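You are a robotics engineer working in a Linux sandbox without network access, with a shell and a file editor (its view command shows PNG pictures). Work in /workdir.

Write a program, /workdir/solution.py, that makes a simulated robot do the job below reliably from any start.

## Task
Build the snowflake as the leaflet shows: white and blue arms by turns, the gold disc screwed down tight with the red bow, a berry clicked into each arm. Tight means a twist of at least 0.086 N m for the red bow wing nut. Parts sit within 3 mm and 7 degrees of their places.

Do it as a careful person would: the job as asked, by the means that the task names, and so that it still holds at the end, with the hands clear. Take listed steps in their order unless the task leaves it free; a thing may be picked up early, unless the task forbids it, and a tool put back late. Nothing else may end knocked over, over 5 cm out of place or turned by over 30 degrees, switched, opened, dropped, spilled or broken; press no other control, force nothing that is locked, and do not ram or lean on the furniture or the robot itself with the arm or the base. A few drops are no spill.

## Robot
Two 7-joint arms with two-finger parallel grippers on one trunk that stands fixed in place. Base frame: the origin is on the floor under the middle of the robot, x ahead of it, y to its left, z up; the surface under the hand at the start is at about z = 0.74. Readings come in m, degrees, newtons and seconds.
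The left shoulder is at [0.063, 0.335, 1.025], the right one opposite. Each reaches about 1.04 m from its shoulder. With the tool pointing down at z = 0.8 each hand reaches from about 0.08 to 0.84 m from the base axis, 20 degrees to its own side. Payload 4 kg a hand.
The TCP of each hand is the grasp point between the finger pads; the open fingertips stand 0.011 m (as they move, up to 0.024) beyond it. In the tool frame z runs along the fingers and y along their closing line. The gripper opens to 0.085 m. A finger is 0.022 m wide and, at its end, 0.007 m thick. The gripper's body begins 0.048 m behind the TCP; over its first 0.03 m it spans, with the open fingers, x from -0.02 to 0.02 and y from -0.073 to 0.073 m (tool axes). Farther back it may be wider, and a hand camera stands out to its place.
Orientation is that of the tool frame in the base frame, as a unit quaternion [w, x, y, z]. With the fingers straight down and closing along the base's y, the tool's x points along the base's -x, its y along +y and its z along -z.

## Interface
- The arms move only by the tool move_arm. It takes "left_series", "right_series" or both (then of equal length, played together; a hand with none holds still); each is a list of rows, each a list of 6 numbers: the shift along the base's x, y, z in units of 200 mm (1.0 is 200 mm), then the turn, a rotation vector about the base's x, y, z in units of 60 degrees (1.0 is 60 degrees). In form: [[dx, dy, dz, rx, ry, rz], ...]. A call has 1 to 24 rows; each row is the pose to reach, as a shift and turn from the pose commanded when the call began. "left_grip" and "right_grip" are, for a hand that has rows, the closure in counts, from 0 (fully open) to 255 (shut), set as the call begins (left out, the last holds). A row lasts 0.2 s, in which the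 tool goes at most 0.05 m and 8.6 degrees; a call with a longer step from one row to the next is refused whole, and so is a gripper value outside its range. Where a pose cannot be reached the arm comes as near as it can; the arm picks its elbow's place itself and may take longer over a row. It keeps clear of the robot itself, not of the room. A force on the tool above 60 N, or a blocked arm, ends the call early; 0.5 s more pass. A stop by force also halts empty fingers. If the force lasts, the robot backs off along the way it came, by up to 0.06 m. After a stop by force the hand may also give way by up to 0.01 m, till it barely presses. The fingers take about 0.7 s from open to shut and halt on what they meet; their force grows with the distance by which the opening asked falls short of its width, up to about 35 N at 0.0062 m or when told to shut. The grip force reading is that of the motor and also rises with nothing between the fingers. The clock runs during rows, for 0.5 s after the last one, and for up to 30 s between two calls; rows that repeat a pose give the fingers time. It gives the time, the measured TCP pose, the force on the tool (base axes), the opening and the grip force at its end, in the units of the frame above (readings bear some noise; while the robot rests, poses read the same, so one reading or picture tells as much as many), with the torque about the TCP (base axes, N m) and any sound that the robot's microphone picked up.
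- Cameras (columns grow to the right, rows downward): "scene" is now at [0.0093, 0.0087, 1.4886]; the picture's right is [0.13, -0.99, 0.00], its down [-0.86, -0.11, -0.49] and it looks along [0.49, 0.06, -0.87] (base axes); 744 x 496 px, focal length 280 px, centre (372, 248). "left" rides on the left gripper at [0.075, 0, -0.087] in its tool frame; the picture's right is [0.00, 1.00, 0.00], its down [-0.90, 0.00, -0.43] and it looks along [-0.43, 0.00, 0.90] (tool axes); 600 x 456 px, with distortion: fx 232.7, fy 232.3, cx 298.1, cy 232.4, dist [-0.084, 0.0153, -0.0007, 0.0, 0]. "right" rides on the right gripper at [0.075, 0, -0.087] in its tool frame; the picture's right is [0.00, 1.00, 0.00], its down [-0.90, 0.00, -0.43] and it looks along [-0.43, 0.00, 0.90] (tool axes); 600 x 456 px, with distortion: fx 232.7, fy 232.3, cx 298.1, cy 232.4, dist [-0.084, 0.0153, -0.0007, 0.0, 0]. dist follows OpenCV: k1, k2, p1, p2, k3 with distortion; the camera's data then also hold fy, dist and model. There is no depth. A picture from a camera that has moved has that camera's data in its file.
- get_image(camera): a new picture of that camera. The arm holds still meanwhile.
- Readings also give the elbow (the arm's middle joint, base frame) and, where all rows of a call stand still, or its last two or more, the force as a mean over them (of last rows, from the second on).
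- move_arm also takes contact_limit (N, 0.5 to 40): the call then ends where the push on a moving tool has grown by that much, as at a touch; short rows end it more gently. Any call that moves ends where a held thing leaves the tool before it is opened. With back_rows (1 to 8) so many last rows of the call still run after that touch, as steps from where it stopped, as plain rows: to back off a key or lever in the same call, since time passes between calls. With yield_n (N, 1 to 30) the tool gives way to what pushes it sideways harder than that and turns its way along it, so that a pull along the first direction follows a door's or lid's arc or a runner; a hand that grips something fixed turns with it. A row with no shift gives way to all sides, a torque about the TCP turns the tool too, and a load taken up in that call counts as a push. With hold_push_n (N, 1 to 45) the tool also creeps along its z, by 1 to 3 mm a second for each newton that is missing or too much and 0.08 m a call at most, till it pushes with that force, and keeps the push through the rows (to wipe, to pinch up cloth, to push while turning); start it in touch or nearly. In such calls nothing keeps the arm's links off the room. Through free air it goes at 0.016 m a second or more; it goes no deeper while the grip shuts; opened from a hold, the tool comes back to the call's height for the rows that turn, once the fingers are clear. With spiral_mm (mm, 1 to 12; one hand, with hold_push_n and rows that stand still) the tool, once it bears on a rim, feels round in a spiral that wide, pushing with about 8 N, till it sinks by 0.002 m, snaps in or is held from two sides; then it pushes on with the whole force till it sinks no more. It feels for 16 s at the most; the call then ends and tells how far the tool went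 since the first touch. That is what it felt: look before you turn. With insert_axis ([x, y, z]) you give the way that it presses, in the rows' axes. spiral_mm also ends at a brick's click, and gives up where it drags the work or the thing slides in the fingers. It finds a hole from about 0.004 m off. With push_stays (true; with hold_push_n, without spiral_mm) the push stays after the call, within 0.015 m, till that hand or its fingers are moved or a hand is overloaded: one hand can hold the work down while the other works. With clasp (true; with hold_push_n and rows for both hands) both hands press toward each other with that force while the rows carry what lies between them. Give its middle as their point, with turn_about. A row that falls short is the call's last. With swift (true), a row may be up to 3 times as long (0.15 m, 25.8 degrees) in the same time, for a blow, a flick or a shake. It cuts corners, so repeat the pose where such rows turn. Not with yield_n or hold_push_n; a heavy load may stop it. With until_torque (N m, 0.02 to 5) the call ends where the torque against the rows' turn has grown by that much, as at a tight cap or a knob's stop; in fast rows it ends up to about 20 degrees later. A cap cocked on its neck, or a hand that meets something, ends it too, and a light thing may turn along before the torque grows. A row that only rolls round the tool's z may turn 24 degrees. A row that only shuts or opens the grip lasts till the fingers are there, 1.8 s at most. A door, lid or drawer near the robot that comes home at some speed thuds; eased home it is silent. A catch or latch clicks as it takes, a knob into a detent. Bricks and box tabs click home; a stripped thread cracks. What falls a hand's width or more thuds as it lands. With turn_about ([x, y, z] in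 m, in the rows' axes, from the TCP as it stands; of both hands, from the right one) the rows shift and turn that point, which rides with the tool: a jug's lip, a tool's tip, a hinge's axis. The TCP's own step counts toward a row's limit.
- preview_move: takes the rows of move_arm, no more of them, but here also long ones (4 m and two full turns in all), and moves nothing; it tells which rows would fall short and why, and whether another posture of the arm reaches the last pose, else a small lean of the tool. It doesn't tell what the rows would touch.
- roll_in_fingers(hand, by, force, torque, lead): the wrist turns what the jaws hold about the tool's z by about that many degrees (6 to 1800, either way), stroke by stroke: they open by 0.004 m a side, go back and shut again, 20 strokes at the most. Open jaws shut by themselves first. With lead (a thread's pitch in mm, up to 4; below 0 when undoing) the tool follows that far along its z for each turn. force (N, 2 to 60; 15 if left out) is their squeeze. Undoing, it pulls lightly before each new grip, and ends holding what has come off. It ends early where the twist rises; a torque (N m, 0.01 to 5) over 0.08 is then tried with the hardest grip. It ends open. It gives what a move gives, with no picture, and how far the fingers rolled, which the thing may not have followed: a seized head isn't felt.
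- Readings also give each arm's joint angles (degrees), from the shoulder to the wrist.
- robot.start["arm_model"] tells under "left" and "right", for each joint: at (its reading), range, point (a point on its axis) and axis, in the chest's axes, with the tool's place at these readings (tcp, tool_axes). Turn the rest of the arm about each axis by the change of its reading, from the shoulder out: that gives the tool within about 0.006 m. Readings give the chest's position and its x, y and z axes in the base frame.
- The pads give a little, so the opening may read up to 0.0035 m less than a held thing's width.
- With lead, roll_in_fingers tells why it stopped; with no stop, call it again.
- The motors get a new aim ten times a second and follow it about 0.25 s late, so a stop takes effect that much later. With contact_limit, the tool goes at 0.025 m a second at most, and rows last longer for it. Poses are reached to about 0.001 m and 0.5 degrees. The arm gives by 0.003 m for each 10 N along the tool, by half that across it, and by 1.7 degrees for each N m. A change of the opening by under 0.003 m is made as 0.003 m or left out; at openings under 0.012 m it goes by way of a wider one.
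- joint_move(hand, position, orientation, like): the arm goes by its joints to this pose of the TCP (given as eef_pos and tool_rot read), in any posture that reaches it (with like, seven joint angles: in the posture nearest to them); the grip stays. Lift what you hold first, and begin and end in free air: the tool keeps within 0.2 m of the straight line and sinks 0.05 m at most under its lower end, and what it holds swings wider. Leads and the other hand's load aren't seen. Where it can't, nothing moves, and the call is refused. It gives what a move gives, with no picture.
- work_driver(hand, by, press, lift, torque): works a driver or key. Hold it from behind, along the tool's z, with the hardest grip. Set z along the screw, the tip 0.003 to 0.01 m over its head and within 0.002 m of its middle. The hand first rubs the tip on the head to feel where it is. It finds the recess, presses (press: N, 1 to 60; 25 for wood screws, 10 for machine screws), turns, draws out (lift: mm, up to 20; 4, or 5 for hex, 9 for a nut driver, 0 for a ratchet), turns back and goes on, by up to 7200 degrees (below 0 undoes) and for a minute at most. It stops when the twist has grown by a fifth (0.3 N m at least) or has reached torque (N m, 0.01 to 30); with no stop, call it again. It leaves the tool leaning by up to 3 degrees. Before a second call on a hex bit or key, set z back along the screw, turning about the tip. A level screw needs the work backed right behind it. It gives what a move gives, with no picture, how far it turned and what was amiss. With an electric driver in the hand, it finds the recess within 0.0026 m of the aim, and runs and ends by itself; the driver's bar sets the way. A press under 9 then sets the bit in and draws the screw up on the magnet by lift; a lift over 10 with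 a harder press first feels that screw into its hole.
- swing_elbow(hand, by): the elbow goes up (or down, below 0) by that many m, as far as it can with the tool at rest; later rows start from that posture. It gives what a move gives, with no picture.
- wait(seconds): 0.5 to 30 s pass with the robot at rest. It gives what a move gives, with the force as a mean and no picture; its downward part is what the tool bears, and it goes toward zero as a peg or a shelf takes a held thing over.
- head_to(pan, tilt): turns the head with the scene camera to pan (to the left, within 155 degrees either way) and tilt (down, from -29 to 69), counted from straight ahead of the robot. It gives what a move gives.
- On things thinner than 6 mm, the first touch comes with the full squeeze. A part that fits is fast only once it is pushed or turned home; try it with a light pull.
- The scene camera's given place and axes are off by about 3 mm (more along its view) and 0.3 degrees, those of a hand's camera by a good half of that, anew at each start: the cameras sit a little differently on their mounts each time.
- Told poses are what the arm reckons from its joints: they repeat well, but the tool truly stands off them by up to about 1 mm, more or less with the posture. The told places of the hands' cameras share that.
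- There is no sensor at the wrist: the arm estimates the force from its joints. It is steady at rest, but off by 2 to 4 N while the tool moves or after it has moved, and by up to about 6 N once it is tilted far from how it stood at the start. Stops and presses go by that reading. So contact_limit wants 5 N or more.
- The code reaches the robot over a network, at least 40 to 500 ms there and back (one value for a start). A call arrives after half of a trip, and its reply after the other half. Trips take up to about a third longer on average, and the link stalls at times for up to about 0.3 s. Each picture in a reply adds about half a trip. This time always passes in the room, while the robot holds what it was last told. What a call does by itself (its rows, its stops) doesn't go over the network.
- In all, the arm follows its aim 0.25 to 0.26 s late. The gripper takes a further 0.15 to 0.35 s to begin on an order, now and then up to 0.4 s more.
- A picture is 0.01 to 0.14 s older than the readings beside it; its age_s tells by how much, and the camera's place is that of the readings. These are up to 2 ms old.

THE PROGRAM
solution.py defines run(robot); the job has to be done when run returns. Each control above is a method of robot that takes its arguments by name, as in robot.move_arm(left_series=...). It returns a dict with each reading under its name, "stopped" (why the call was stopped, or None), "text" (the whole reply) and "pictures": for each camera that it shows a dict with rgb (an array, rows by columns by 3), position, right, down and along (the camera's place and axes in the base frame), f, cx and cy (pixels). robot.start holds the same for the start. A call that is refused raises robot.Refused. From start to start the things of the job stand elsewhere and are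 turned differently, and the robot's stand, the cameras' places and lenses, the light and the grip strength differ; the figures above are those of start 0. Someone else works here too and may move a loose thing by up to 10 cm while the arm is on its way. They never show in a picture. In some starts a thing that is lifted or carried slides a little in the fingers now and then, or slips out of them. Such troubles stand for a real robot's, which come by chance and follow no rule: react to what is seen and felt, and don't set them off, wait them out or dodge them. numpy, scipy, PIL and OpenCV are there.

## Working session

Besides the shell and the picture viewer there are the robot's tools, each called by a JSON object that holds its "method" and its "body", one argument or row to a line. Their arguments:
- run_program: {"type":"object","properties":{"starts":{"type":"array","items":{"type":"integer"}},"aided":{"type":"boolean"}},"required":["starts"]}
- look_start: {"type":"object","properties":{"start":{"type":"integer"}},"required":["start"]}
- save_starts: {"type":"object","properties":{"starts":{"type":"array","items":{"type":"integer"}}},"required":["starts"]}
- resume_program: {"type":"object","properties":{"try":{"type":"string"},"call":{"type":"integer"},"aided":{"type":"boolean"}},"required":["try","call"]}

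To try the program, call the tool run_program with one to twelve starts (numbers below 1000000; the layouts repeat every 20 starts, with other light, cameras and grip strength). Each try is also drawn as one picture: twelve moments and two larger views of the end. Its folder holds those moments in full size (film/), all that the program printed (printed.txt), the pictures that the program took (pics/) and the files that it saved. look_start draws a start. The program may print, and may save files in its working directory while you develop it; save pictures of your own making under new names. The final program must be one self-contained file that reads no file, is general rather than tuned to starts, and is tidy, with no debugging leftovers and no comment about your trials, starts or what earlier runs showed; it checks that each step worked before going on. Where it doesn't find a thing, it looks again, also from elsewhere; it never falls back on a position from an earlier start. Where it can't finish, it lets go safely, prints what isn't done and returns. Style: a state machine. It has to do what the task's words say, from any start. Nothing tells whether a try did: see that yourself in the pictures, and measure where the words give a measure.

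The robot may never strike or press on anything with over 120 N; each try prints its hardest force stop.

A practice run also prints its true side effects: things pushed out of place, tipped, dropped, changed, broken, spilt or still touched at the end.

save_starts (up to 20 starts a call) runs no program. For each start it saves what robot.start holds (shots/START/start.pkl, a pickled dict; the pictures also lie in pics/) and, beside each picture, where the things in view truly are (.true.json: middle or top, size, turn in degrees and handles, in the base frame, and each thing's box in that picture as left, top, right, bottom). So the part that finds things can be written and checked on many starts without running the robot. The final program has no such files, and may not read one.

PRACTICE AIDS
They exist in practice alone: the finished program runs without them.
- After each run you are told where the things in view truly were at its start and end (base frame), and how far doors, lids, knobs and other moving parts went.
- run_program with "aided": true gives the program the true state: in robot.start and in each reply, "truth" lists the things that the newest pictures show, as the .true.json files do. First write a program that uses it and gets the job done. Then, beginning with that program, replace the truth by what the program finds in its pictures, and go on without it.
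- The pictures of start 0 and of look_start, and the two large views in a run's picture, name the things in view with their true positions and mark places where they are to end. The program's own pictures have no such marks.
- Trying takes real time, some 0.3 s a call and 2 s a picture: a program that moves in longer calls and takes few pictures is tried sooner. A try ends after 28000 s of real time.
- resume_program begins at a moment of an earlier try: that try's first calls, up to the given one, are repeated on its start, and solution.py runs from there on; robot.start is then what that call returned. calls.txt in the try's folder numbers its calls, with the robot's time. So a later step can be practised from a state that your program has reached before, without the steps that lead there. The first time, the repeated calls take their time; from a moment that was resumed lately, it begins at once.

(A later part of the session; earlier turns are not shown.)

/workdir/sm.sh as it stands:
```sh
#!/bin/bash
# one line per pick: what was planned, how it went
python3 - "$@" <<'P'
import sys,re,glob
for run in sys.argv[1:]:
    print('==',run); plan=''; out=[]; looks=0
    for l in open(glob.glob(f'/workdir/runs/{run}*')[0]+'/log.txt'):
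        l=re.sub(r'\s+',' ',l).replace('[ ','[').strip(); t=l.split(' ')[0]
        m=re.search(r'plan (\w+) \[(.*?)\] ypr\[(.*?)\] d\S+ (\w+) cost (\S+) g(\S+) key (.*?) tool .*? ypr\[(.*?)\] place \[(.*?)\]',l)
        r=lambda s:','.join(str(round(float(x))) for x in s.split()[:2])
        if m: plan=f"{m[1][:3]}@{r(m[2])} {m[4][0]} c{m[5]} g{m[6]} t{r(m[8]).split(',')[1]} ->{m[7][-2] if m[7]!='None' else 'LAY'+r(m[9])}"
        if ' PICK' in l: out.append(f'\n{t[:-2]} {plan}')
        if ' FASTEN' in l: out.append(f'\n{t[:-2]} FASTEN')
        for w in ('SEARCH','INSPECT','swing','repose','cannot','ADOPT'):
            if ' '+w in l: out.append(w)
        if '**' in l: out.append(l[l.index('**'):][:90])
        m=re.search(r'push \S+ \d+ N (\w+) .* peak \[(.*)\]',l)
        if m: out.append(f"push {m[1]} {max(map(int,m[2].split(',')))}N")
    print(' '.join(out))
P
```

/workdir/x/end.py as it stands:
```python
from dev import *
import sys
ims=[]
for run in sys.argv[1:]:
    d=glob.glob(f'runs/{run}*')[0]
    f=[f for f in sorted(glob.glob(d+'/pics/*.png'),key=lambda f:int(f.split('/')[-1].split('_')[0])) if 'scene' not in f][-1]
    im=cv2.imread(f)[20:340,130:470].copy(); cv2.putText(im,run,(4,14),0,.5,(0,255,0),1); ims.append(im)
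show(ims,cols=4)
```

{"method": "run_program", "body": {
  "starts": [83,85,81,70,72,73,74,75,76,77,78,79]
}}

```text
start 83: the program ran to its end; ended at 1088 s after 843 calls; force stops 0; side effects: none; picture: runs/028_start83/film.png
truly, at the start (base frame, m): white snowflake arm middle [0.411, 0.297, 0.758], turned -10.0 degrees; blue snowflake arm middle [0.359, 0.185, 0.758], turned -90.0 degrees; white snowflake arm middle [0.36, 0.115, 0.758], turned -90.0 degrees; blue snowflake arm middle [0.311, -0.183, 0.758], turned 155.0 degrees; white snowflake arm middle [0.359, -0.285, 0.758], turned -90.0 degrees; blue snowflake arm middle [0.333, -0.372, 0.758], turned -123.0 degrees; gold cover disc middle [0.46, -0.249, 0.756], turned -173.0 degrees; red berry peg middle [0.288, 0.244, 0.757], turned -150.0 degrees; red berry peg middle [0.478, 0.245, 0.765], turned -90.0 degrees; red berry peg middle [0.559, 0.248, 0.746], turned -33.0 degrees; red berry peg middle [0.513, 0.199, 0.757], turned 38.0 degrees; red berry peg middle [0.478, 0.155, 0.765], turned -90.0 degrees; red berry peg middle [0.527, 0.162, 0.757], turned -37.0 degrees; red bow wing nut middle [0.442, -0.424, 0.752], turned -150.0 degrees; snowflake hub middle [0.378, -0.05, 0.769], turned -90.0 degrees; snowflake work board middle [0.388, -0.05, 0.751], turned -90.0 degrees
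truly, at the end (base frame, m): white snowflake arm middle [0.452, -0.052, 0.758], turned -91.0 degrees; blue snowflake arm middle [0.413, -0.113, 0.758], turned -151.0 degrees; white snowflake arm middle [0.344, 0.013, 0.758], turned 30.0 degrees; blue snowflake arm middle [0.417, 0.011, 0.758], turned -32.0 degrees; white snowflake arm middle [0.341, -0.112, 0.758], turned 149.0 degrees; blue snowflake arm middle [0.307, -0.049, 0.758], turned 89.0 degrees; gold cover disc middle [0.379, -0.051, 0.774], turned -174.0 degrees; red berry peg middle [0.298, -0.049, 0.769], turned -54.0 degrees; red berry peg middle [0.421, 0.019, 0.769], turned -90.0 degrees; red berry peg middle [0.337, -0.12, 0.769], turned -44.0 degrees; red berry peg middle [0.417, -0.12, 0.769], turned -165.0 degrees; red berry peg middle [0.461, -0.052, 0.769], turned -89.0 degrees; red berry peg middle [0.34, 0.02, 0.769], turned -60.0 degrees; red bow wing nut middle [0.379, -0.05, 0.788], turned 133.0 degrees
184 approach: there is no way to take the white arm
1088 The snowflake is built.
cpu 99

start 85: the program ran to its end; ended at 1050 s after 844 calls; force stops 0; side effects: none; picture: runs/028_start85/film.png
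truly, at the start (base frame, m): white snowflake arm middle [0.276, 0.385, 0.758], turned -80.0 degrees; blue snowflake arm middle [0.359, 0.285, 0.758], turned -90.0 degrees; white snowflake arm middle [0.359, 0.215, 0.758], turned -90.0 degrees; blue snowflake arm middle [0.31, -0.068, 0.758], turned -54.0 degrees; white snowflake arm middle [0.36, -0.185, 0.758], turned -90.0 degrees; blue snowflake arm middle [0.279, -0.306, 0.758], turned 39.0 degrees; gold cover disc middle [0.48, -0.14, 0.756], turned -90.0 degrees; red berry peg middle [0.353, 0.431, 0.748], turned 43.0 degrees; red berry peg middle [0.53, 0.304, 0.757], turned -75.0 degrees; red berry peg middle [0.56, 0.329, 0.746], turned -162.0 degrees; red berry peg middle [0.515, 0.262, 0.757], turned 43.0 degrees; red berry peg middle [0.478, 0.255, 0.765], turned -90.0 degrees; red berry peg middle [0.478, 0.225, 0.765], turned -90.0 degrees; red bow wing nut middle [0.389, -0.318, 0.753], turned -150.0 degrees; snowflake hub middle [0.378, 0.05, 0.769], turned -90.0 degrees; snowflake work board middle [0.388, 0.05, 0.751], turned -90.0 degrees
truly, at the end (base frame, m): white snowflake arm middle [0.343, 0.114, 0.758], turned 29.0 degrees; blue snowflake arm middle [0.412, -0.013, 0.758], turned -152.0 degrees; white snowflake arm middle [0.449, 0.049, 0.758], turned -91.0 degrees; blue snowflake arm middle [0.415, 0.112, 0.758], turned -32.0 degrees; white snowflake arm middle [0.341, -0.011, 0.758], turned 149.0 degrees; blue snowflake arm middle [0.305, 0.051, 0.758], turned 91.0 degrees; gold cover disc middle [0.378, 0.051, 0.774], turned -89.0 degrees; red berry peg middle [0.416, -0.02, 0.769], turned -175.0 degrees; red berry peg middle [0.336, -0.018, 0.77], turned 95.0 degrees; red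 berry peg middle [0.339, 0.121, 0.769], turned 166.0 degrees; red berry peg middle [0.297, 0.051, 0.769], turned 115.0 degrees; red berry peg middle [0.42, 0.119, 0.77], turned -92.0 degrees; red berry peg middle [0.457, 0.048, 0.769], turned -92.0 degrees; red bow wing nut middle [0.378, 0.051, 0.788], turned -14.0 degrees
564 pick: the berry is not between the fingers
604 pick: the berry is not between the fingers
1050 The snowflake is built.
cpu 102

start 81: the program ran to its end; ended at 1189 s after 918 calls; force stops 0; side effects: none; picture: runs/028_start81/film.png
truly, at the start (base frame, m): white snowflake arm middle [0.606, 0.245, 0.758], turned 49.0 degrees; blue snowflake arm middle [0.559, 0.135, 0.758], turned -90.0 degrees; white snowflake arm middle [0.559, 0.065, 0.758], turned -90.0 degrees; blue snowflake arm middle [0.522, -0.236, 0.758], turned -26.0 degrees; white snowflake arm middle [0.56, -0.335, 0.758], turned -90.0 degrees; blue snowflake arm middle [0.627, -0.472, 0.756], turned -142.0 degrees; gold cover disc middle [0.68, -0.29, 0.756], turned -90.0 degrees; red berry peg middle [0.645, 0.153, 0.757], turned 110.0 degrees; red berry peg middle [0.705, 0.204, 0.757], turned -63.0 degrees; red berry peg middle [0.751, 0.2, 0.746], turned -92.0 degrees; red berry peg middle [0.779, 0.141, 0.746], turned -4.0 degrees; red berry peg middle [0.678, 0.105, 0.765], turned -90.0 degrees; red berry peg middle [0.72, 0.113, 0.757], turned 162.0 degrees; red bow wing nut middle [0.646, -0.379, 0.756], turned 149.0 degrees; snowflake hub middle [0.578, -0.1, 0.769], turned -90.0 degrees; snowflake work board middle [0.588, -0.1, 0.751], turned -90.0 degrees
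truly, at the end (base frame, m): white snowflake arm middle [0.541, -0.038, 0.758], turned 31.0 degrees; blue snowflake arm middle [0.613, -0.161, 0.758], turned -150.0 degrees; white snowflake arm middle [0.542, -0.161, 0.758], turned 151.0 degrees; blue snowflake arm middle [0.505, -0.1, 0.758], turned 90.0 degrees; white snowflake arm middle [0.65, -0.1, 0.758], turned -91.0 degrees; blue snowflake arm middle [0.615, -0.036, 0.758], turned -31.0 degrees; gold cover disc middle [0.577, -0.099, 0.774], turned -88.0 degrees; red berry peg middle [0.617, -0.168, 0.77], turned 166.0 degrees; red berry peg middle [0.497, -0.1, 0.769], turned -76.0 degrees; red berry peg middle [0.538, -0.169, 0.769], turned 86.0 degrees; red berry peg middle [0.537, -0.03, 0.769], turned 163.0 degrees; red berry peg middle [0.619, -0.029, 0.769], turned -92.0 degrees; red bow wing nut middle [0.577, -0.099, 0.788], turned 157.0 degrees
1189 The snowflake is built.
cpu 103

start 70: the program ran to its end; ended at 1246 s after 774 calls; force stops 0; side effects: none; picture: runs/028_start70/film.png
truly, at the start (base frame, m): white snowflake arm middle [0.321, 0.278, 0.758], turned 4.0 degrees; blue snowflake arm middle [0.453, 0.184, 0.758], turned -81.0 degrees; white snowflake arm middle [0.409, 0.115, 0.758], turned -90.0 degrees; blue snowflake arm middle [0.372, -0.17, 0.758], turned 176.0 degrees; white snowflake arm middle [0.342, -0.288, 0.758], turned 83.0 degrees; blue snowflake arm middle [0.484, -0.33, 0.758], turned 98.0 degrees; gold cover disc middle [0.53, -0.24, 0.756], turned -90.0 degrees; red berry peg middle [0.562, 0.334, 0.746], turned -176.0 degrees; red berry peg middle [0.605, 0.248, 0.747], turned 69.0 degrees; red berry peg middle [0.565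, 0.246, 0.757], turned -60.0 degrees; red berry peg middle [0.579, 0.184, 0.757], turned -93.0 degrees; red berry peg middle [0.513, -0.11, 0.757], turned 46.0 degrees; red berry peg middle [0.528, 0.125, 0.765], turned -90.0 degrees; red bow wing nut middle [0.54, -0.424, 0.752], turned -74.0 degrees; snowflake hub middle [0.428, -0.05, 0.769], turned -90.0 degrees; snowflake work board middle [0.438, -0.05, 0.751], turned -90.0 degrees
truly, at the end (base frame, m): white snowflake arm middle [0.392, -0.112, 0.758], turned 149.0 degrees; blue snowflake arm middle [0.464, -0.112, 0.758], turned -151.0 degrees; white snowflake arm middle [0.393, 0.013, 0.758], turned 29.0 degrees; blue snowflake arm middle [0.465, 0.012, 0.758], turned -31.0 degrees; white snowflake arm middle [0.501, -0.05, 0.758], turned -90.0 degrees; blue snowflake arm middle [0.357, -0.049, 0.758], turned 89.0 degrees; gold cover disc middle [0.429, -0.05, 0.774], turned -88.0 degrees; red berry peg middle [0.389, 0.02, 0.769], turned -174.0 degrees; red berry peg middle [0.468, -0.12, 0.769], turned 76.0 degrees; red berry peg middle [0.349, -0.049, 0.77], turned 45.0 degrees; red berry peg middle [0.388, -0.12, 0.769], turned -165.0 degrees; red berry peg middle [0.469, 0.019, 0.769], turned -65.0 degrees; red berry peg middle [0.509, -0.05, 0.769], turned -91.0 degrees; red bow wing nut middle [0.429, -0.05, 0.788], turned -43.0 degrees
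1246 The snowflake is built.
cpu 93

start 72: the program ran to its end; ended at 1742 s after 1124 calls; force stops 0; side effects: none; picture: runs/028_start72/film.png
truly, at the start (base frame, m): white snowflake arm middle [0.359, 0.268, 0.756], turned -81.0 degrees; blue snowflake arm middle [0.409, 0.135, 0.758], turned -90.0 degrees; white snowflake arm middle [0.409, 0.065, 0.758], turned -90.0 degrees; blue snowflake arm middle [0.358, -0.235, 0.758], turned -103.0 degrees; white snowflake arm middle [0.41, -0.335, 0.758], turned -90.0 degrees; blue snowflake arm middle [0.509, -0.448, 0.758], turned 8.0 degrees; gold cover disc middle [0.53, -0.29, 0.756], turned -90.0 degrees; red berry peg middle [0.333, 0.07, 0.757], turned -132.0 degrees; red berry peg middle [0.585, 0.185, 0.757], turned -51.0 degrees; red berry peg middle [0.528, 0.165, 0.765], turned -90.0 degrees; red berry peg middle [0.48, 0.139, 0.757], turned -158.0 degrees; red berry peg middle [0.566, 0.145, 0.757], turned 136.0 degrees; red berry peg middle [0.528, 0.075, 0.765], turned -90.0 degrees; red bow wing nut middle [0.404, -0.475, 0.747], turned -22.0 degrees; snowflake hub middle [0.428, -0.1, 0.769], turned -90.0 degrees; snowflake work board middle [0.438, -0.1, 0.751], turned -90.0 degrees
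truly, at the end (base frame, m): white snowflake arm middle [0.392, -0.163, 0.758], turned 150.0 degrees; blue snowflake arm middle [0.464, -0.162, 0.758], turned -150.0 degrees; white snowflake arm middle [0.5, -0.1, 0.758], turned -91.0 degrees; blue snowflake arm middle [0.465, -0.038, 0.758], turned -31.0 degrees; white snowflake arm middle [0.393, -0.037, 0.758], turned 30.0 degrees; blue snowflake arm middle [0.356, -0.1, 0.758], turned 90.0 degrees; gold cover disc middle [0.429, -0.1, 0.774], turned -90.0 degrees; red berry peg middle [0.388, -0.03, 0.769], turned -43.0 degrees; red berry peg middle [0.468, -0.17, 0.769], turned 154.0 degrees; red berry peg middle [0.469, -0.03, 0.769], turned -90.0 degrees; red berry peg middle [0.348, -0.1, 0.769], turned -15.0 degrees; red berry peg middle [0.388, -0.17, 0.769], turned -24.0 degrees; red berry peg middle [0.509, -0.1, 0.769], turned -90.0 degrees; red bow wing nut middle [0.428, -0.1, 0.788], turned -4.0 degrees; snowflake hub middle [0.428, -0.1, 0.769], turned -90.0 degrees; snowflake work board middle [0.438, -0.1, 0.751], turned -90.0 degrees
149 pick: the white arm is not between the fingers
351 pick: the blue arm is not to be seen in the fingers
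386 pick: the left hand fell short: stopped in row 4 (left hand): the held thing left the tool; the commanded pose
410 pick: the left hand fell short: stopped in row 4 (left hand): the held thing left the tool; the commanded pose
435 pick: the left hand fell short: stopped in row 4 (left hand): the held thing left the tool; the commanded pose
472 pick: the blue arm is not to be seen in the fingers
1122 approach: the left hand has no way to go
1129 approach: the left hand has no way to go
1136 approach: the left hand has no way to go
1144 approach: the left hand has no way to go
1576 place: the right hand fell short: its pose was not reached
1595 place: the right hand has no way to go
1597 place: the right hand has no way to go
1604 place: the right hand has no way to go
1612 place: the right hand has no way to go
1621 place: the right hand has no way to go
1686 place: the right hand has no way to go
1742 The snowflake is built.
cpu 178

start 73: the program ran to its end; ended at 1159 s after 851 calls; force stops 0; side effects: none; picture: runs/028_start73/film.png
truly, at the start (base frame, m): white snowflake arm middle [0.462, 0.387, 0.749], turned -79.0 degrees; blue snowflake arm middle [0.409, 0.235, 0.758], turned -90.0 degrees; white snowflake arm middle [0.41, 0.165, 0.758], turned -90.0 degrees; blue snowflake arm middle [0.327, -0.153, 0.758], turned 105.0 degrees; white snowflake arm middle [0.409, -0.235, 0.758], turned -90.0 degrees; blue snowflake arm middle [0.369, -0.37, 0.755], turned 61.0 degrees; gold cover disc middle [0.53, -0.19, 0.756], turned -90.0 degrees; red berry peg middle [0.615, 0.354, 0.746], turned -7.0 degrees; red berry peg middle [0.632, 0.274, 0.746], turned 126.0 degrees; red berry peg middle [0.55, 0.295, 0.757], turned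 -104.0 degrees; red berry peg middle [0.549, -0.059, 0.757], turned 158.0 degrees; red berry peg middle [0.505, 0.237, 0.757], turned -66.0 degrees; red berry peg middle [0.568, 0.233, 0.757], turned -133.0 degrees; red bow wing nut middle [0.507, -0.319, 0.756], turned 0.0 degrees; snowflake hub middle [0.428, 0.0, 0.769], turned -90.0 degrees; snowflake work board middle [0.438, 0.0, 0.751], turned -90.0 degrees
truly, at the end (base frame, m): white snowflake arm middle [0.502, -0.001, 0.758], turned -89.0 degrees; blue snowflake arm middle [0.465, -0.063, 0.758], turned -151.0 degrees; white snowflake arm middle [0.395, 0.062, 0.758], turned 29.0 degrees; blue snowflake arm middle [0.466, 0.061, 0.758], turned -30.0 degrees; white snowflake arm middle [0.392, -0.062, 0.758], turned 147.0 degrees; blue snowflake arm middle [0.358, 0.001, 0.758], turned 88.0 degrees; gold cover disc middle [0.43, -0.001, 0.774], turned -90.0 degrees; red berry peg middle [0.47, 0.068, 0.769], turned -34.0 degrees; red berry peg middle [0.511, -0.001, 0.769], turned 7.0 degrees; red berry peg middle [0.391, 0.07, 0.769], turned -35.0 degrees; red berry peg middle [0.469, -0.071, 0.769], turned 175.0 degrees; red berry peg middle [0.349, 0.001, 0.769], turned -144.0 degrees; red berry peg middle [0.387, -0.069, 0.77], turned 14.0 degrees; red bow wing nut middle [0.43, -0.001, 0.788], turned -17.0 degrees
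638 pick: the left hand fell short: stopped in row 4 (left hand): the held thing left the tool; the commanded pose
1159 The snowflake is built.
cpu 102

start 74: the program ran to its end; ended at 959 s after 708 calls; force stops 0; side effects: none; picture: runs/028_start74/film.png
truly, at the start (base frame, m): white snowflake arm middle [0.384, 0.248, 0.758], turned -91.0 degrees; blue snowflake arm middle [0.359, 0.185, 0.758], turned -90.0 degrees; white snowflake arm middle [0.359, 0.115, 0.758], turned -90.0 degrees; blue snowflake arm middle [0.36, -0.215, 0.758], turned -90.0 degrees; white snowflake arm middle [0.36, -0.285, 0.758], turned -90.0 degrees; blue snowflake arm middle [0.36, -0.422, 0.756], turned 163.0 degrees; gold cover disc middle [0.48, -0.24, 0.756], turned -90.0 degrees; red berry peg middle [0.393, 0.325, 0.746], turned 144.0 degrees; red berry peg middle [0.478, 0.245, 0.765], turned -90.0 degrees; red berry peg middle [0.521, 0.213, 0.757], turned 165.0 degrees; red berry peg middle [0.478, 0.156, 0.765], turned -19.0 degrees; red berry peg middle [0.493, -0.101, 0.757], turned 108.0 degrees; red berry peg middle [0.478, 0.125, 0.765], turned -90.0 degrees; red bow wing nut middle [0.487, -0.384, 0.756], turned -49.0 degrees; snowflake leaflet middle [0.693, -0.093, 0.873], turned -95.0 degrees; snowflake hub middle [0.378, -0.05, 0.769], turned -90.0 degrees
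truly, at the end (base frame, m): white snowflake arm middle [0.45, -0.051, 0.758], turned -92.0 degrees; blue snowflake arm middle [0.415, -0.112, 0.758], turned -149.0 degrees; white snowflake arm middle [0.343, 0.013, 0.758], turned 30.0 degrees; blue snowflake arm middle [0.416, 0.011, 0.758], turned -32.0 degrees; white snowflake arm middle [0.343, -0.112, 0.758], turned 151.0 degrees; blue snowflake arm middle [0.307, -0.049, 0.758], turned 90.0 degrees; gold cover disc middle [0.379, -0.05, 0.774], turned -87.0 degrees; red berry peg middle [0.419, -0.12, 0.769], turned -94.0 degrees; red berry peg middle [0.339, 0.02, 0.769], turned -89.0 degrees; red berry peg middle [0.338, -0.12, 0.769], turned -75.0 degrees; red berry peg middle [0.42, 0.019, 0.769], turned -18.0 degrees; red berry peg middle [0.298, -0.049, 0.769], turned -35.0 degrees; red berry peg middle [0.459, -0.052, 0.769], turned -92.0 degrees; red bow wing nut middle [0.379, -0.05, 0.788], turned 99.0 degrees
959 The snowflake is built.
cpu 74

start 75: the program ran to its end; ended at 1444 s after 841 calls; force stops 0; side effects: none; picture: runs/028_start75/film.png
truly, at the start (base frame, m): white snowflake arm middle [0.427, 0.261, 0.758], turned 25.0 degrees; blue snowflake arm middle [0.459, 0.135, 0.758], turned -90.0 degrees; white snowflake arm middle [0.459, 0.065, 0.758], turned -90.0 degrees; blue snowflake arm middle [0.442, -0.236, 0.758], turned 52.0 degrees; white snowflake arm middle [0.46, -0.335, 0.758], turned -90.0 degrees; blue snowflake arm middle [0.46, -0.405, 0.758], turned -90.0 degrees; gold cover disc middle [0.567, -0.29, 0.756], turned -150.0 degrees; red berry peg middle [0.509, 0.256, 0.757], turned 174.0 degrees; red berry peg middle [0.611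, 0.173, 0.757], turned -19.0 degrees; red berry peg middle [0.651, 0.214, 0.746], turned 122.0 degrees; red berry peg middle [0.578, 0.135, 0.765], turned -90.0 degrees; red berry peg middle [0.578, 0.105, 0.765], turned -90.0 degrees; red berry peg middle [0.539, 0.112, 0.757], turned 41.0 degrees; red bow wing nut middle [0.545, -0.413, 0.756], turned -101.0 degrees; snowflake hub middle [0.478, -0.1, 0.769], turned -90.0 degrees; snowflake work board middle [0.488, -0.1, 0.751], turned -90.0 degrees
truly, at the end (base frame, m): white snowflake arm middle [0.55, -0.099, 0.758], turned -90.0 degrees; blue snowflake arm middle [0.405, -0.097, 0.758], turned 88.0 degrees; white snowflake arm middle [0.441, -0.036, 0.758], turned 30.0 degrees; blue snowflake arm middle [0.514, -0.162, 0.758], turned -150.0 degrees; white snowflake arm middle [0.441, -0.162, 0.758], turned 149.0 degrees; blue snowflake arm middle [0.515, -0.038, 0.758], turned -32.0 degrees; gold cover disc middle [0.478, -0.1, 0.774], turned -149.0 degrees; red berry peg middle [0.437, -0.029, 0.77], turned -54.0 degrees; red berry peg middle [0.437, -0.169, 0.77], turned 69.0 degrees; red berry peg middle [0.518, -0.17, 0.77], turned -86.0 degrees; red berry peg middle [0.52, -0.03, 0.769], turned -90.0 degrees; red berry peg middle [0.559, -0.099, 0.769], turned -88.0 degrees; red berry peg middle [0.397, -0.097, 0.769], turned 75.0 degrees; red bow wing nut middle [0.478, -0.099, 0.788], turned -7.0 degrees; snowflake hub middle [0.478, -0.099, 0.769], turned -90.0 degrees
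952 pick: the fingers did not close on the berry
1444 The snowflake is built.
cpu 95

start 76: the program ran to its end; ended at 1080 s after 813 calls; force stops 0; side effects: none; picture: runs/028_start76/film.png
truly, at the start (base frame, m): white snowflake arm middle [0.379, 0.287, 0.753], turned 126.0 degrees; blue snowflake arm middle [0.359, 0.135, 0.758], turned -90.0 degrees; white snowflake arm middle [0.36, 0.065, 0.758], turned -90.0 degrees; blue snowflake arm middle [0.437, -0.199, 0.758], turned 76.0 degrees; white snowflake arm middle [0.359, -0.335, 0.758], turned -90.0 degrees; blue snowflake arm middle [0.391, -0.443, 0.758], turned -159.0 degrees; gold cover disc middle [0.48, -0.29, 0.756], turned -90.0 degrees; red berry peg middle [0.294, -0.021, 0.757], turned -12.0 degrees; red berry peg middle [0.532, 0.181, 0.757], turned -48.0 degrees; red berry peg middle [0.478, 0.165, 0.765], turned -90.0 degrees; red berry peg middle [0.583, 0.144, 0.746], turned 40.0 degrees; red berry peg middle [0.478, 0.105, 0.765], turned -90.0 degrees; red berry peg middle [0.446, 0.136, 0.757], turned -81.0 degrees; red bow wing nut middle [0.503, -0.466, 0.753], turned 22.0 degrees; snowflake leaflet middle [0.685, -0.157, 0.873], turned -83.0 degrees; snowflake hub middle [0.378, -0.1, 0.769], turned -90.0 degrees
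truly, at the end (base frame, m): white snowflake arm middle [0.451, -0.102, 0.758], turned -92.0 degrees; blue snowflake arm middle [0.307, -0.1, 0.758], turned 89.0 degrees; white snowflake arm middle [0.341, -0.162, 0.758], turned 148.0 degrees; blue snowflake arm middle [0.414, -0.163, 0.758], turned -151.0 degrees; white snowflake arm middle [0.344, -0.038, 0.758], turned 29.0 degrees; blue snowflake arm middle [0.417, -0.038, 0.758], turned -31.0 degrees; gold cover disc middle [0.379, -0.101, 0.774], turned -85.0 degrees; red berry peg middle [0.34, -0.031, 0.769], turned -77.0 degrees; red berry peg middle [0.418, -0.171, 0.769], turned 105.0 degrees; red berry peg middle [0.421, -0.031, 0.769], turned -90.0 degrees; red berry peg middle [0.336, -0.169, 0.769], turned -163.0 degrees; red berry peg middle [0.459, -0.103, 0.769], turned -89.0 degrees; red berry peg middle [0.298, -0.1, 0.769], turned 115.0 degrees; red bow wing nut middle [0.379, -0.1, 0.788], turned 135.0 degrees; snowflake hub middle [0.379, -0.1, 0.769], turned -91.0 degrees; snowflake work board middle [0.388, -0.1, 0.751], turned -90.0 degrees
590 pick: the berry is not between the fingers
605 pick: the berry is not between the fingers
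623 pick: the berry is not between the fingers
670 pick: the berry is not between the fingers
689 pick: the berry is not between the fingers
1080 The snowflake is built.
cpu 102

start 77: the program ran to its end; ended at 974 s after 762 calls; force stops 0; side effects: none; picture: runs/028_start77/film.png
truly, at the start (base frame, m): white snowflake arm middle [0.418, 0.383, 0.755], turned -34.0 degrees; blue snowflake arm middle [0.409, 0.235, 0.758], turned -90.0 degrees; white snowflake arm middle [0.41, 0.165, 0.758], turned -90.0 degrees; blue snowflake arm middle [0.428, -0.135, 0.758], turned -121.0 degrees; white snowflake arm middle [0.409, -0.235, 0.758], turned -90.0 degrees; blue snowflake arm middle [0.439, -0.347, 0.758], turned 83.0 degrees; gold cover disc middle [0.53, -0.19, 0.756], turned -90.0 degrees; red berry peg middle [0.519, 0.395, 0.746], turned 135.0 degrees; red berry peg middle [0.528, 0.295, 0.765], turned -90.0 degrees; red berry peg middle [0.596, 0.281, 0.746], turned 71.0 degrees; red berry peg middle [0.528, 0.235, 0.765], turned -90.0 degrees; red berry peg middle [0.612, 0.227, 0.746], turned -62.0 degrees; red berry peg middle [0.48, 0.222, 0.757], turned -112.0 degrees; red bow wing nut middle [0.567, -0.282, 0.756], turned 177.0 degrees; snowflake hub middle [0.428, 0.0, 0.769], turned -90.0 degrees; snowflake work board middle [0.438, 0.0, 0.751], turned -90.0 degrees
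truly, at the end (base frame, m): white snowflake arm middle [0.5, -0.001, 0.758], turned -90.0 degrees; blue snowflake arm middle [0.355, 0.0, 0.758], turned 90.0 degrees; white snowflake arm middle [0.39, -0.062, 0.758], turned 147.0 degrees; blue snowflake arm middle [0.464, 0.061, 0.758], turned -30.0 degrees; white snowflake arm middle [0.393, 0.062, 0.758], turned 30.0 degrees; blue snowflake arm middle [0.463, -0.063, 0.758], turned -151.0 degrees; gold cover disc middle [0.428, -0.001, 0.774], turned -88.0 degrees; red berry peg middle [0.346, 0.0, 0.769], turned -146.0 degrees; red berry peg middle [0.467, -0.071, 0.769], turned -95.0 degrees; red berry peg middle [0.385, -0.069, 0.769], turned 164.0 degrees; red berry peg middle [0.388, 0.069, 0.77], turned 86.0 degrees; red bow wing nut middle [0.428, -0.001, 0.788], turned -15.0 degrees
974 The snowflake is built.
cpu 85

start 78: the program ran to its end; ended at 1164 s after 733 calls; force stops 0; side effects: none; picture: runs/028_start78/film.png
truly, at the start (base frame, m): white snowflake arm middle [0.488, 0.32, 0.756], turned -55.0 degrees; blue snowflake arm middle [0.459, 0.185, 0.758], turned -90.0 degrees; white snowflake arm middle [0.46, 0.115, 0.758], turned -90.0 degrees; blue snowflake arm middle [0.448, -0.205, 0.758], turned -67.0 degrees; white snowflake arm middle [0.459, -0.285, 0.758], turned -90.0 degrees; blue snowflake arm middle [0.399, -0.386, 0.758], turned 159.0 degrees; gold cover disc middle [0.58, -0.24, 0.756], turned -90.0 degrees; red berry peg middle [0.611, 0.343, 0.746], turned -141.0 degrees; red berry peg middle [0.578, 0.245, 0.765], turned -90.0 degrees; red berry peg middle [0.666, 0.205, 0.746], turned -83.0 degrees; red berry peg middle [0.536,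 0.176, 0.757], turned 115.0 degrees; red berry peg middle [0.578, 0.155, 0.765], turned -90.0 degrees; red berry peg middle [0.631, 0.173, 0.757], turned -87.0 degrees; red bow wing nut middle [0.594, -0.424, 0.752], turned 120.0 degrees; snowflake hub middle [0.478, -0.05, 0.769], turned -90.0 degrees; snowflake work board middle [0.488, -0.05, 0.751], turned -90.0 degrees
truly, at the end (base frame, m): white snowflake arm middle [0.551, -0.051, 0.758], turned -89.0 degrees; blue snowflake arm middle [0.405, -0.051, 0.758], turned 90.0 degrees; white snowflake arm middle [0.441, -0.113, 0.758], turned 149.0 degrees; blue snowflake arm middle [0.515, 0.011, 0.758], turned -30.0 degrees; white snowflake arm middle [0.443, 0.011, 0.758], turned 31.0 degrees; blue snowflake arm middle [0.513, -0.113, 0.758], turned -151.0 degrees; gold cover disc middle [0.478, -0.052, 0.774], turned -91.0 degrees; red berry peg middle [0.438, 0.018, 0.769], turned 126.0 degrees; red berry peg middle [0.559, -0.05, 0.769], turned -90.0 degrees; red berry peg middle [0.517, -0.121, 0.77], turned 166.0 degrees; red berry peg middle [0.437, -0.12, 0.769], turned 25.0 degrees; red berry peg middle [0.519, 0.018, 0.769], turned -90.0 degrees; red berry peg middle [0.397, -0.051, 0.769], turned 97.0 degrees; red bow wing nut middle [0.478, -0.051, 0.788], turned 129.0 degrees
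214 pick: the fingers did not close on the blue arm
1164 The snowflake is built.
cpu 83

start 79: the program ran to its end; ended at 1297 s after 888 calls; force stops 0; side effects: none; picture: runs/028_start79/film.png
truly, at the start (base frame, m): white snowflake arm middle [0.363, 0.28, 0.758], turned -13.0 degrees; blue snowflake arm middle [0.409, 0.185, 0.758], turned -90.0 degrees; white snowflake arm middle [0.41, 0.115, 0.758], turned -90.0 degrees; blue snowflake arm middle [0.403, -0.172, 0.758], turned 14.0 degrees; white snowflake arm middle [0.409, -0.285, 0.758], turned -90.0 degrees; blue snowflake arm middle [0.437, -0.424, 0.755], turned 56.0 degrees; gold cover disc middle [0.529, -0.257, 0.756], turned -105.0 degrees; red berry peg middle [0.44, 0.356, 0.748], turned -86.0 degrees; red berry peg middle [0.573, 0.219, 0.757], turned -160.0 degrees; red berry peg middle [0.502, 0.241, 0.757], turned 30.0 degrees; red berry peg middle [0.612, 0.184, 0.746], turned -175.0 degrees; red berry peg middle [0.571, -0.107, 0.757], turned -137.0 degrees; red berry peg middle [0.575, 0.188, 0.757], turned -68.0 degrees; red bow wing nut middle [0.489, -0.339, 0.756], turned -42.0 degrees; snowflake hub middle [0.428, -0.05, 0.769], turned -90.0 degrees; snowflake work board middle [0.438, -0.05, 0.751], turned -90.0 degrees
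truly, at the end (base frame, m): white snowflake arm middle [0.392, -0.112, 0.758], turned 150.0 degrees; blue snowflake arm middle [0.465, 0.012, 0.758], turned -31.0 degrees; white snowflake arm middle [0.393, 0.012, 0.758], turned 30.0 degrees; blue snowflake arm middle [0.465, -0.114, 0.758], turned -150.0 degrees; white snowflake arm middle [0.501, -0.05, 0.758], turned -89.0 degrees; blue snowflake arm middle [0.356, -0.05, 0.758], turned 89.0 degrees; gold cover disc middle [0.428, -0.051, 0.774], turned -105.0 degrees; red berry peg middle [0.348, -0.05, 0.769], turned 123.0 degrees; red berry peg middle [0.469, 0.019, 0.77], turned -56.0 degrees; red berry peg middle [0.388, -0.119, 0.769], turned -115.0 degrees; red berry peg middle [0.469, -0.121, 0.769], turned 178.0 degrees; red berry peg middle [0.389, 0.019, 0.769], turned 45.0 degrees; red bow wing nut middle [0.428, -0.05, 0.788], turned -179.0 degrees
166 pick: the right hand fell short: stopped in row 2 (right hand): the held thing left the tool; the commanded po
206 pick: the fingers did not close on the white arm
298 pick: the right hand fell short: stopped in row 2 (right hand): the held thing left the tool; the commanded po
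854 pick: the left hand fell short: stopped in row 4 (left hand): the held thing left the tool; the commanded pose
1297 The snowflake is built.
cpu 103
```

```bash
cd /workdir && cp -r src old/src_028 && ./py x/end.py 028_start81 028_start77 028_start72 028_start76 && ./sm.sh 028_start72 028_start76 028_start79
```

```text
== 028_start72

97 whi@407,65 l c1.7 g0.0 t0 ->0 
141 whi@357,271 l c2.5 g0.8 t-2 ->2 ** pick: the white arm is not between the fingers SEARCH 
172 whi@433,314 l c2.2 g1.0 t0 ->4 
215 whi@408,-335 r c2.4 g1.0 t0 ->2 
250 blu@407,136 r c0.3 g0.0 t0 ->5 
295 blu@510,-450 r c0.9 g0.0 t0 ->3 
339 blu@356,-234 l c4.4 g4.0 t0 ->LAY373,-264 ** pick: the blue arm is not to be seen in the fingers SEARCH 
373 blu@353,-234 l c4.4 g4.0 t0 ->LAY338,-264 ** pick: the left hand fell short: stopped in row 4 (left hand): the held thing left the t 
398 blu@350,-232 l c4.4 g4.0 t0 ->LAY338,-264 ** pick: the left hand fell short: stopped in row 4 (left hand): the held thing left the t 
422 blu@349,-232 l c4.4 g4.0 t0 ->LAY338,-264 ** pick: the left hand fell short: stopped in row 4 (left hand): the held thing left the t 
459 blu@346,-230 l c4.4 g4.0 t0 ->LAY338,-264 ** pick: the blue arm is not to be seen in the fingers SEARCH 
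495 blu@344,-228 l c2.7 g0.0 t0 ->1 
535 dis@531,-290 r c0.2 g0.0 t0 ->0 
615 bow@404,-474 r c10.7 g1.0 t-25 ->LAY478,-405 
662 bow@478,-404 r c0.3 g0.0 t0 ->0 
700 FASTEN 
932 ber@528,76 r c0.2 g0.0 t0 ->0 push True 17N 
976 ber@528,165 l c0.2 g0.0 t0 ->1 push True 14N 
1015 ber@581,190 l c0.8 g0.0 t0 ->LAY443,100 
1047 ber@448,106 l c0.4 g0.0 t0 ->LAY443,100 
1083 ber@485,140 l c0.9 g0.0 t0 ->LAY443,66 cannot cannot cannot cannot repose cannot cannot cannot cannot ** approach: the left hand has no way to go cannot cannot cannot cannot repose cannot cannot cannot cannot ** approach: the left hand has no way to go cannot cannot cannot cannot repose cannot cannot cannot cannot ** approach: the left hand has no way to go cannot cannot cannot cannot repose cannot cannot cannot cannot ** approach: the left hand has no way to go 
1161 ber@337,74 r c1.1 g0.5 t0 ->LAY338,136 swing 
1206 ber@335,134 r c1.4 g0.0 t-55 ->2 push False 13N ADOPT 
1247 FASTEN push True 9N 
1284 ber@447,74 r c2.2 g0.4 t0 ->LAY443,170 
1321 ber@444,171 r c1.3 g0.0 t-55 ->3 push False 11N ADOPT 
1357 FASTEN push True 6N 
1388 ber@570,141 r c1.7 g0.0 t0 ->LAY408,170 
1423 ber@404,169 r c1.8 g0.0 t-55 ->4 push False 14N ADOPT 
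1473 FASTEN push True 11N swing 
1510 ber@453,111 r c1.8 g0.0 t0 ->LAY408,170 swing 
1555 ber@395,169 r c3.6 g0.0 t-55 ->5 ** place: the right hand fell short: its pose was not reached swing cannot cannot swing cannot cannot swing repose cannot cannot swing cannot cannot ** place: the right hand has no way to go cannot cannot cannot cannot repose cannot cannot cannot cannot ** place: the right hand has no way to go cannot cannot cannot cannot cannot cannot repose cannot cannot cannot cannot cannot cannot ** place: the right hand has no way to go cannot cannot cannot cannot cannot cannot repose cannot cannot cannot cannot cannot cannot ** place: the right hand has no way to go cannot cannot cannot cannot cannot cannot repose cannot cannot cannot cannot cannot cannot ** place: the right hand has no way to go 
1657 ber@374,136 r c8.2 g0.0 t-55 ->5 cannot cannot swing cannot cannot repose cannot cannot swing cannot cannot ** place: the right hand has no way to go push False 14N ADOPT 
1706 FASTEN swing swing push True 13N INSPECT ** The snowflake is built.
== 028_start76
cannot swing 
86 whi@380,290 l c2.3 g0.8 t6 ->0 
117 whi@356,64 l c2.9 g2.2 t1 ->4 
153 ber@287,-20 l c2.0 g0.0 t0 ->LAY427,65 
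192 whi@357,-335 r c3.3 g1.0 t0 ->2 
224 blu@439,-200 r c0.9 g0.0 t0 ->5 
254 blu@357,135 r c1.5 g0.0 t0 ->3 
287 blu@390,-441 r c2.4 g1.0 t0 ->1 
319 dis@480,-290 r c0.2 g0.0 t0 ->0 
364 bow@502,-463 r c1.3 g1.0 t26 ->0 
396 FASTEN 
585 ber@478,105 r c0.2 g0.0 t0 ->0 ** pick: the berry is not between the fingers 
600 ber@478,165 r c0.2 g0.0 t0 ->0 ** pick: the berry is not between the fingers 
617 ber@478,165 r c0.4 g0.0 t0 ->0 ** pick: the berry is not between the fingers 
633 ber@478,105 r c0.4 g0.0 t0 ->0 push True 10N 
664 ber@477,165 r c0.7 g0.0 t0 ->1 ** pick: the berry is not between the fingers swing 
683 ber@477,165 r c0.8 g0.0 t0 ->1 ** pick: the berry is not between the fingers 
699 ber@477,165 r c0.7 g0.0 t0 ->1 push True 7N 
740 ber@418,73 l c2.7 g0.0 t-55 ->2 push False 14N ADOPT 
765 FASTEN push True 12N 
790 ber@430,139 l c1.7 g0.0 t0 ->LAY427,65 
823 ber@427,65 l c2.3 g0.0 t-55 ->3 push False 13N ADOPT 
848 FASTEN push True 9N 
874 ber@577,144 l c1.3 g0.0 t0 ->LAY427,170 swing 
908 ber@426,169 l c3.2 g0.0 t-55 ->4 push False 15N ADOPT 
948 FASTEN push True 11N 
977 ber@613,211 l c1.4 g0.0 t0 ->LAY427,170 
1011 ber@426,170 l c3.2 g0.0 t-55 ->5 push False 11N ADOPT 
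1041 FASTEN push True 9N INSPECT swing ** The snowflake is built.
== 028_start79

82 whi@408,-286 r c2.3 g1.0 t0 ->0 swing 
118 whi@408,114 r c2.5 g1.0 t0 ->2 
154 blu@404,-174 r c1.4 g0.0 t0 ->LAY443,-215 ** pick: the right hand fell short: stopped in row 2 (right hand): the held thing left the 
196 whi@363,278 l c2.1 g0.0 t0 ->4 ** pick: the fingers did not close on the white arm 
217 whi@363,278 l c3.0 g0.8 t0 ->4 
256 blu@439,-428 r c1.1 g0.8 t8 ->3 
288 blu@408,185 r c1.3 g1.0 t0 ->1 ** pick: the right hand fell short: stopped in row 2 (right hand): the held thing left the 
320 blu@443,115 r c2.6 g0.0 t0 ->5 
351 dis@529,-257 r c0.2 g0.0 t0 ->0 swing 
391 bow@489,-339 r c0.6 g0.0 t0 ->0 
430 FASTEN 
643 ber@446,357 l c2.6 g0.5 t0 ->LAY444,255 swing 
687 ber@443,258 l c2.8 g0.0 t-55 ->0 push True 4N swing 
742 ber@490,251 l c0.7 g0.0 t0 ->LAY479,255 swing 
777 ber@477,255 l c2.5 g0.0 t-55 ->1 push False 5N ADOPT 
812 FASTEN push True 0N 
842 ber@574,235 l c2.6 g0.5 t0 ->LAY479,255 ** pick: the left hand fell short: stopped in row 4 (left hand): the held thing left the t 
866 ber@587,198 l c0.8 g0.0 t0 ->LAY444,115 swing 
910 ber@445,116 r c1.3 g0.0 t-55 ->2 push False 11N ADOPT 
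939 FASTEN push True 7N 
973 ber@565,231 l c1.1 g0.5 t0 ->LAY479,220 swing 
1012 ber@476,220 l c2.5 g0.0 t-55 ->3 push False 7N ADOPT 
1044 FASTEN swing push True 3N 
1075 ber@617,188 l c2.7 g1.5 t-15 ->LAY479,255 swing 
1112 ber@478,257 l c2.4 g0.0 t-55 ->4 push False 2N ADOPT 
1142 FASTEN push True 4N 
1171 ber@565,-92 l c0.9 g0.0 t0 ->LAY444,115 swing 
1218 ber@446,114 r c1.2 g0.0 t-55 ->5 push False 10N ADOPT 
1243 FASTEN push True 8N INSPECT swing ** The snowflake is built.
```

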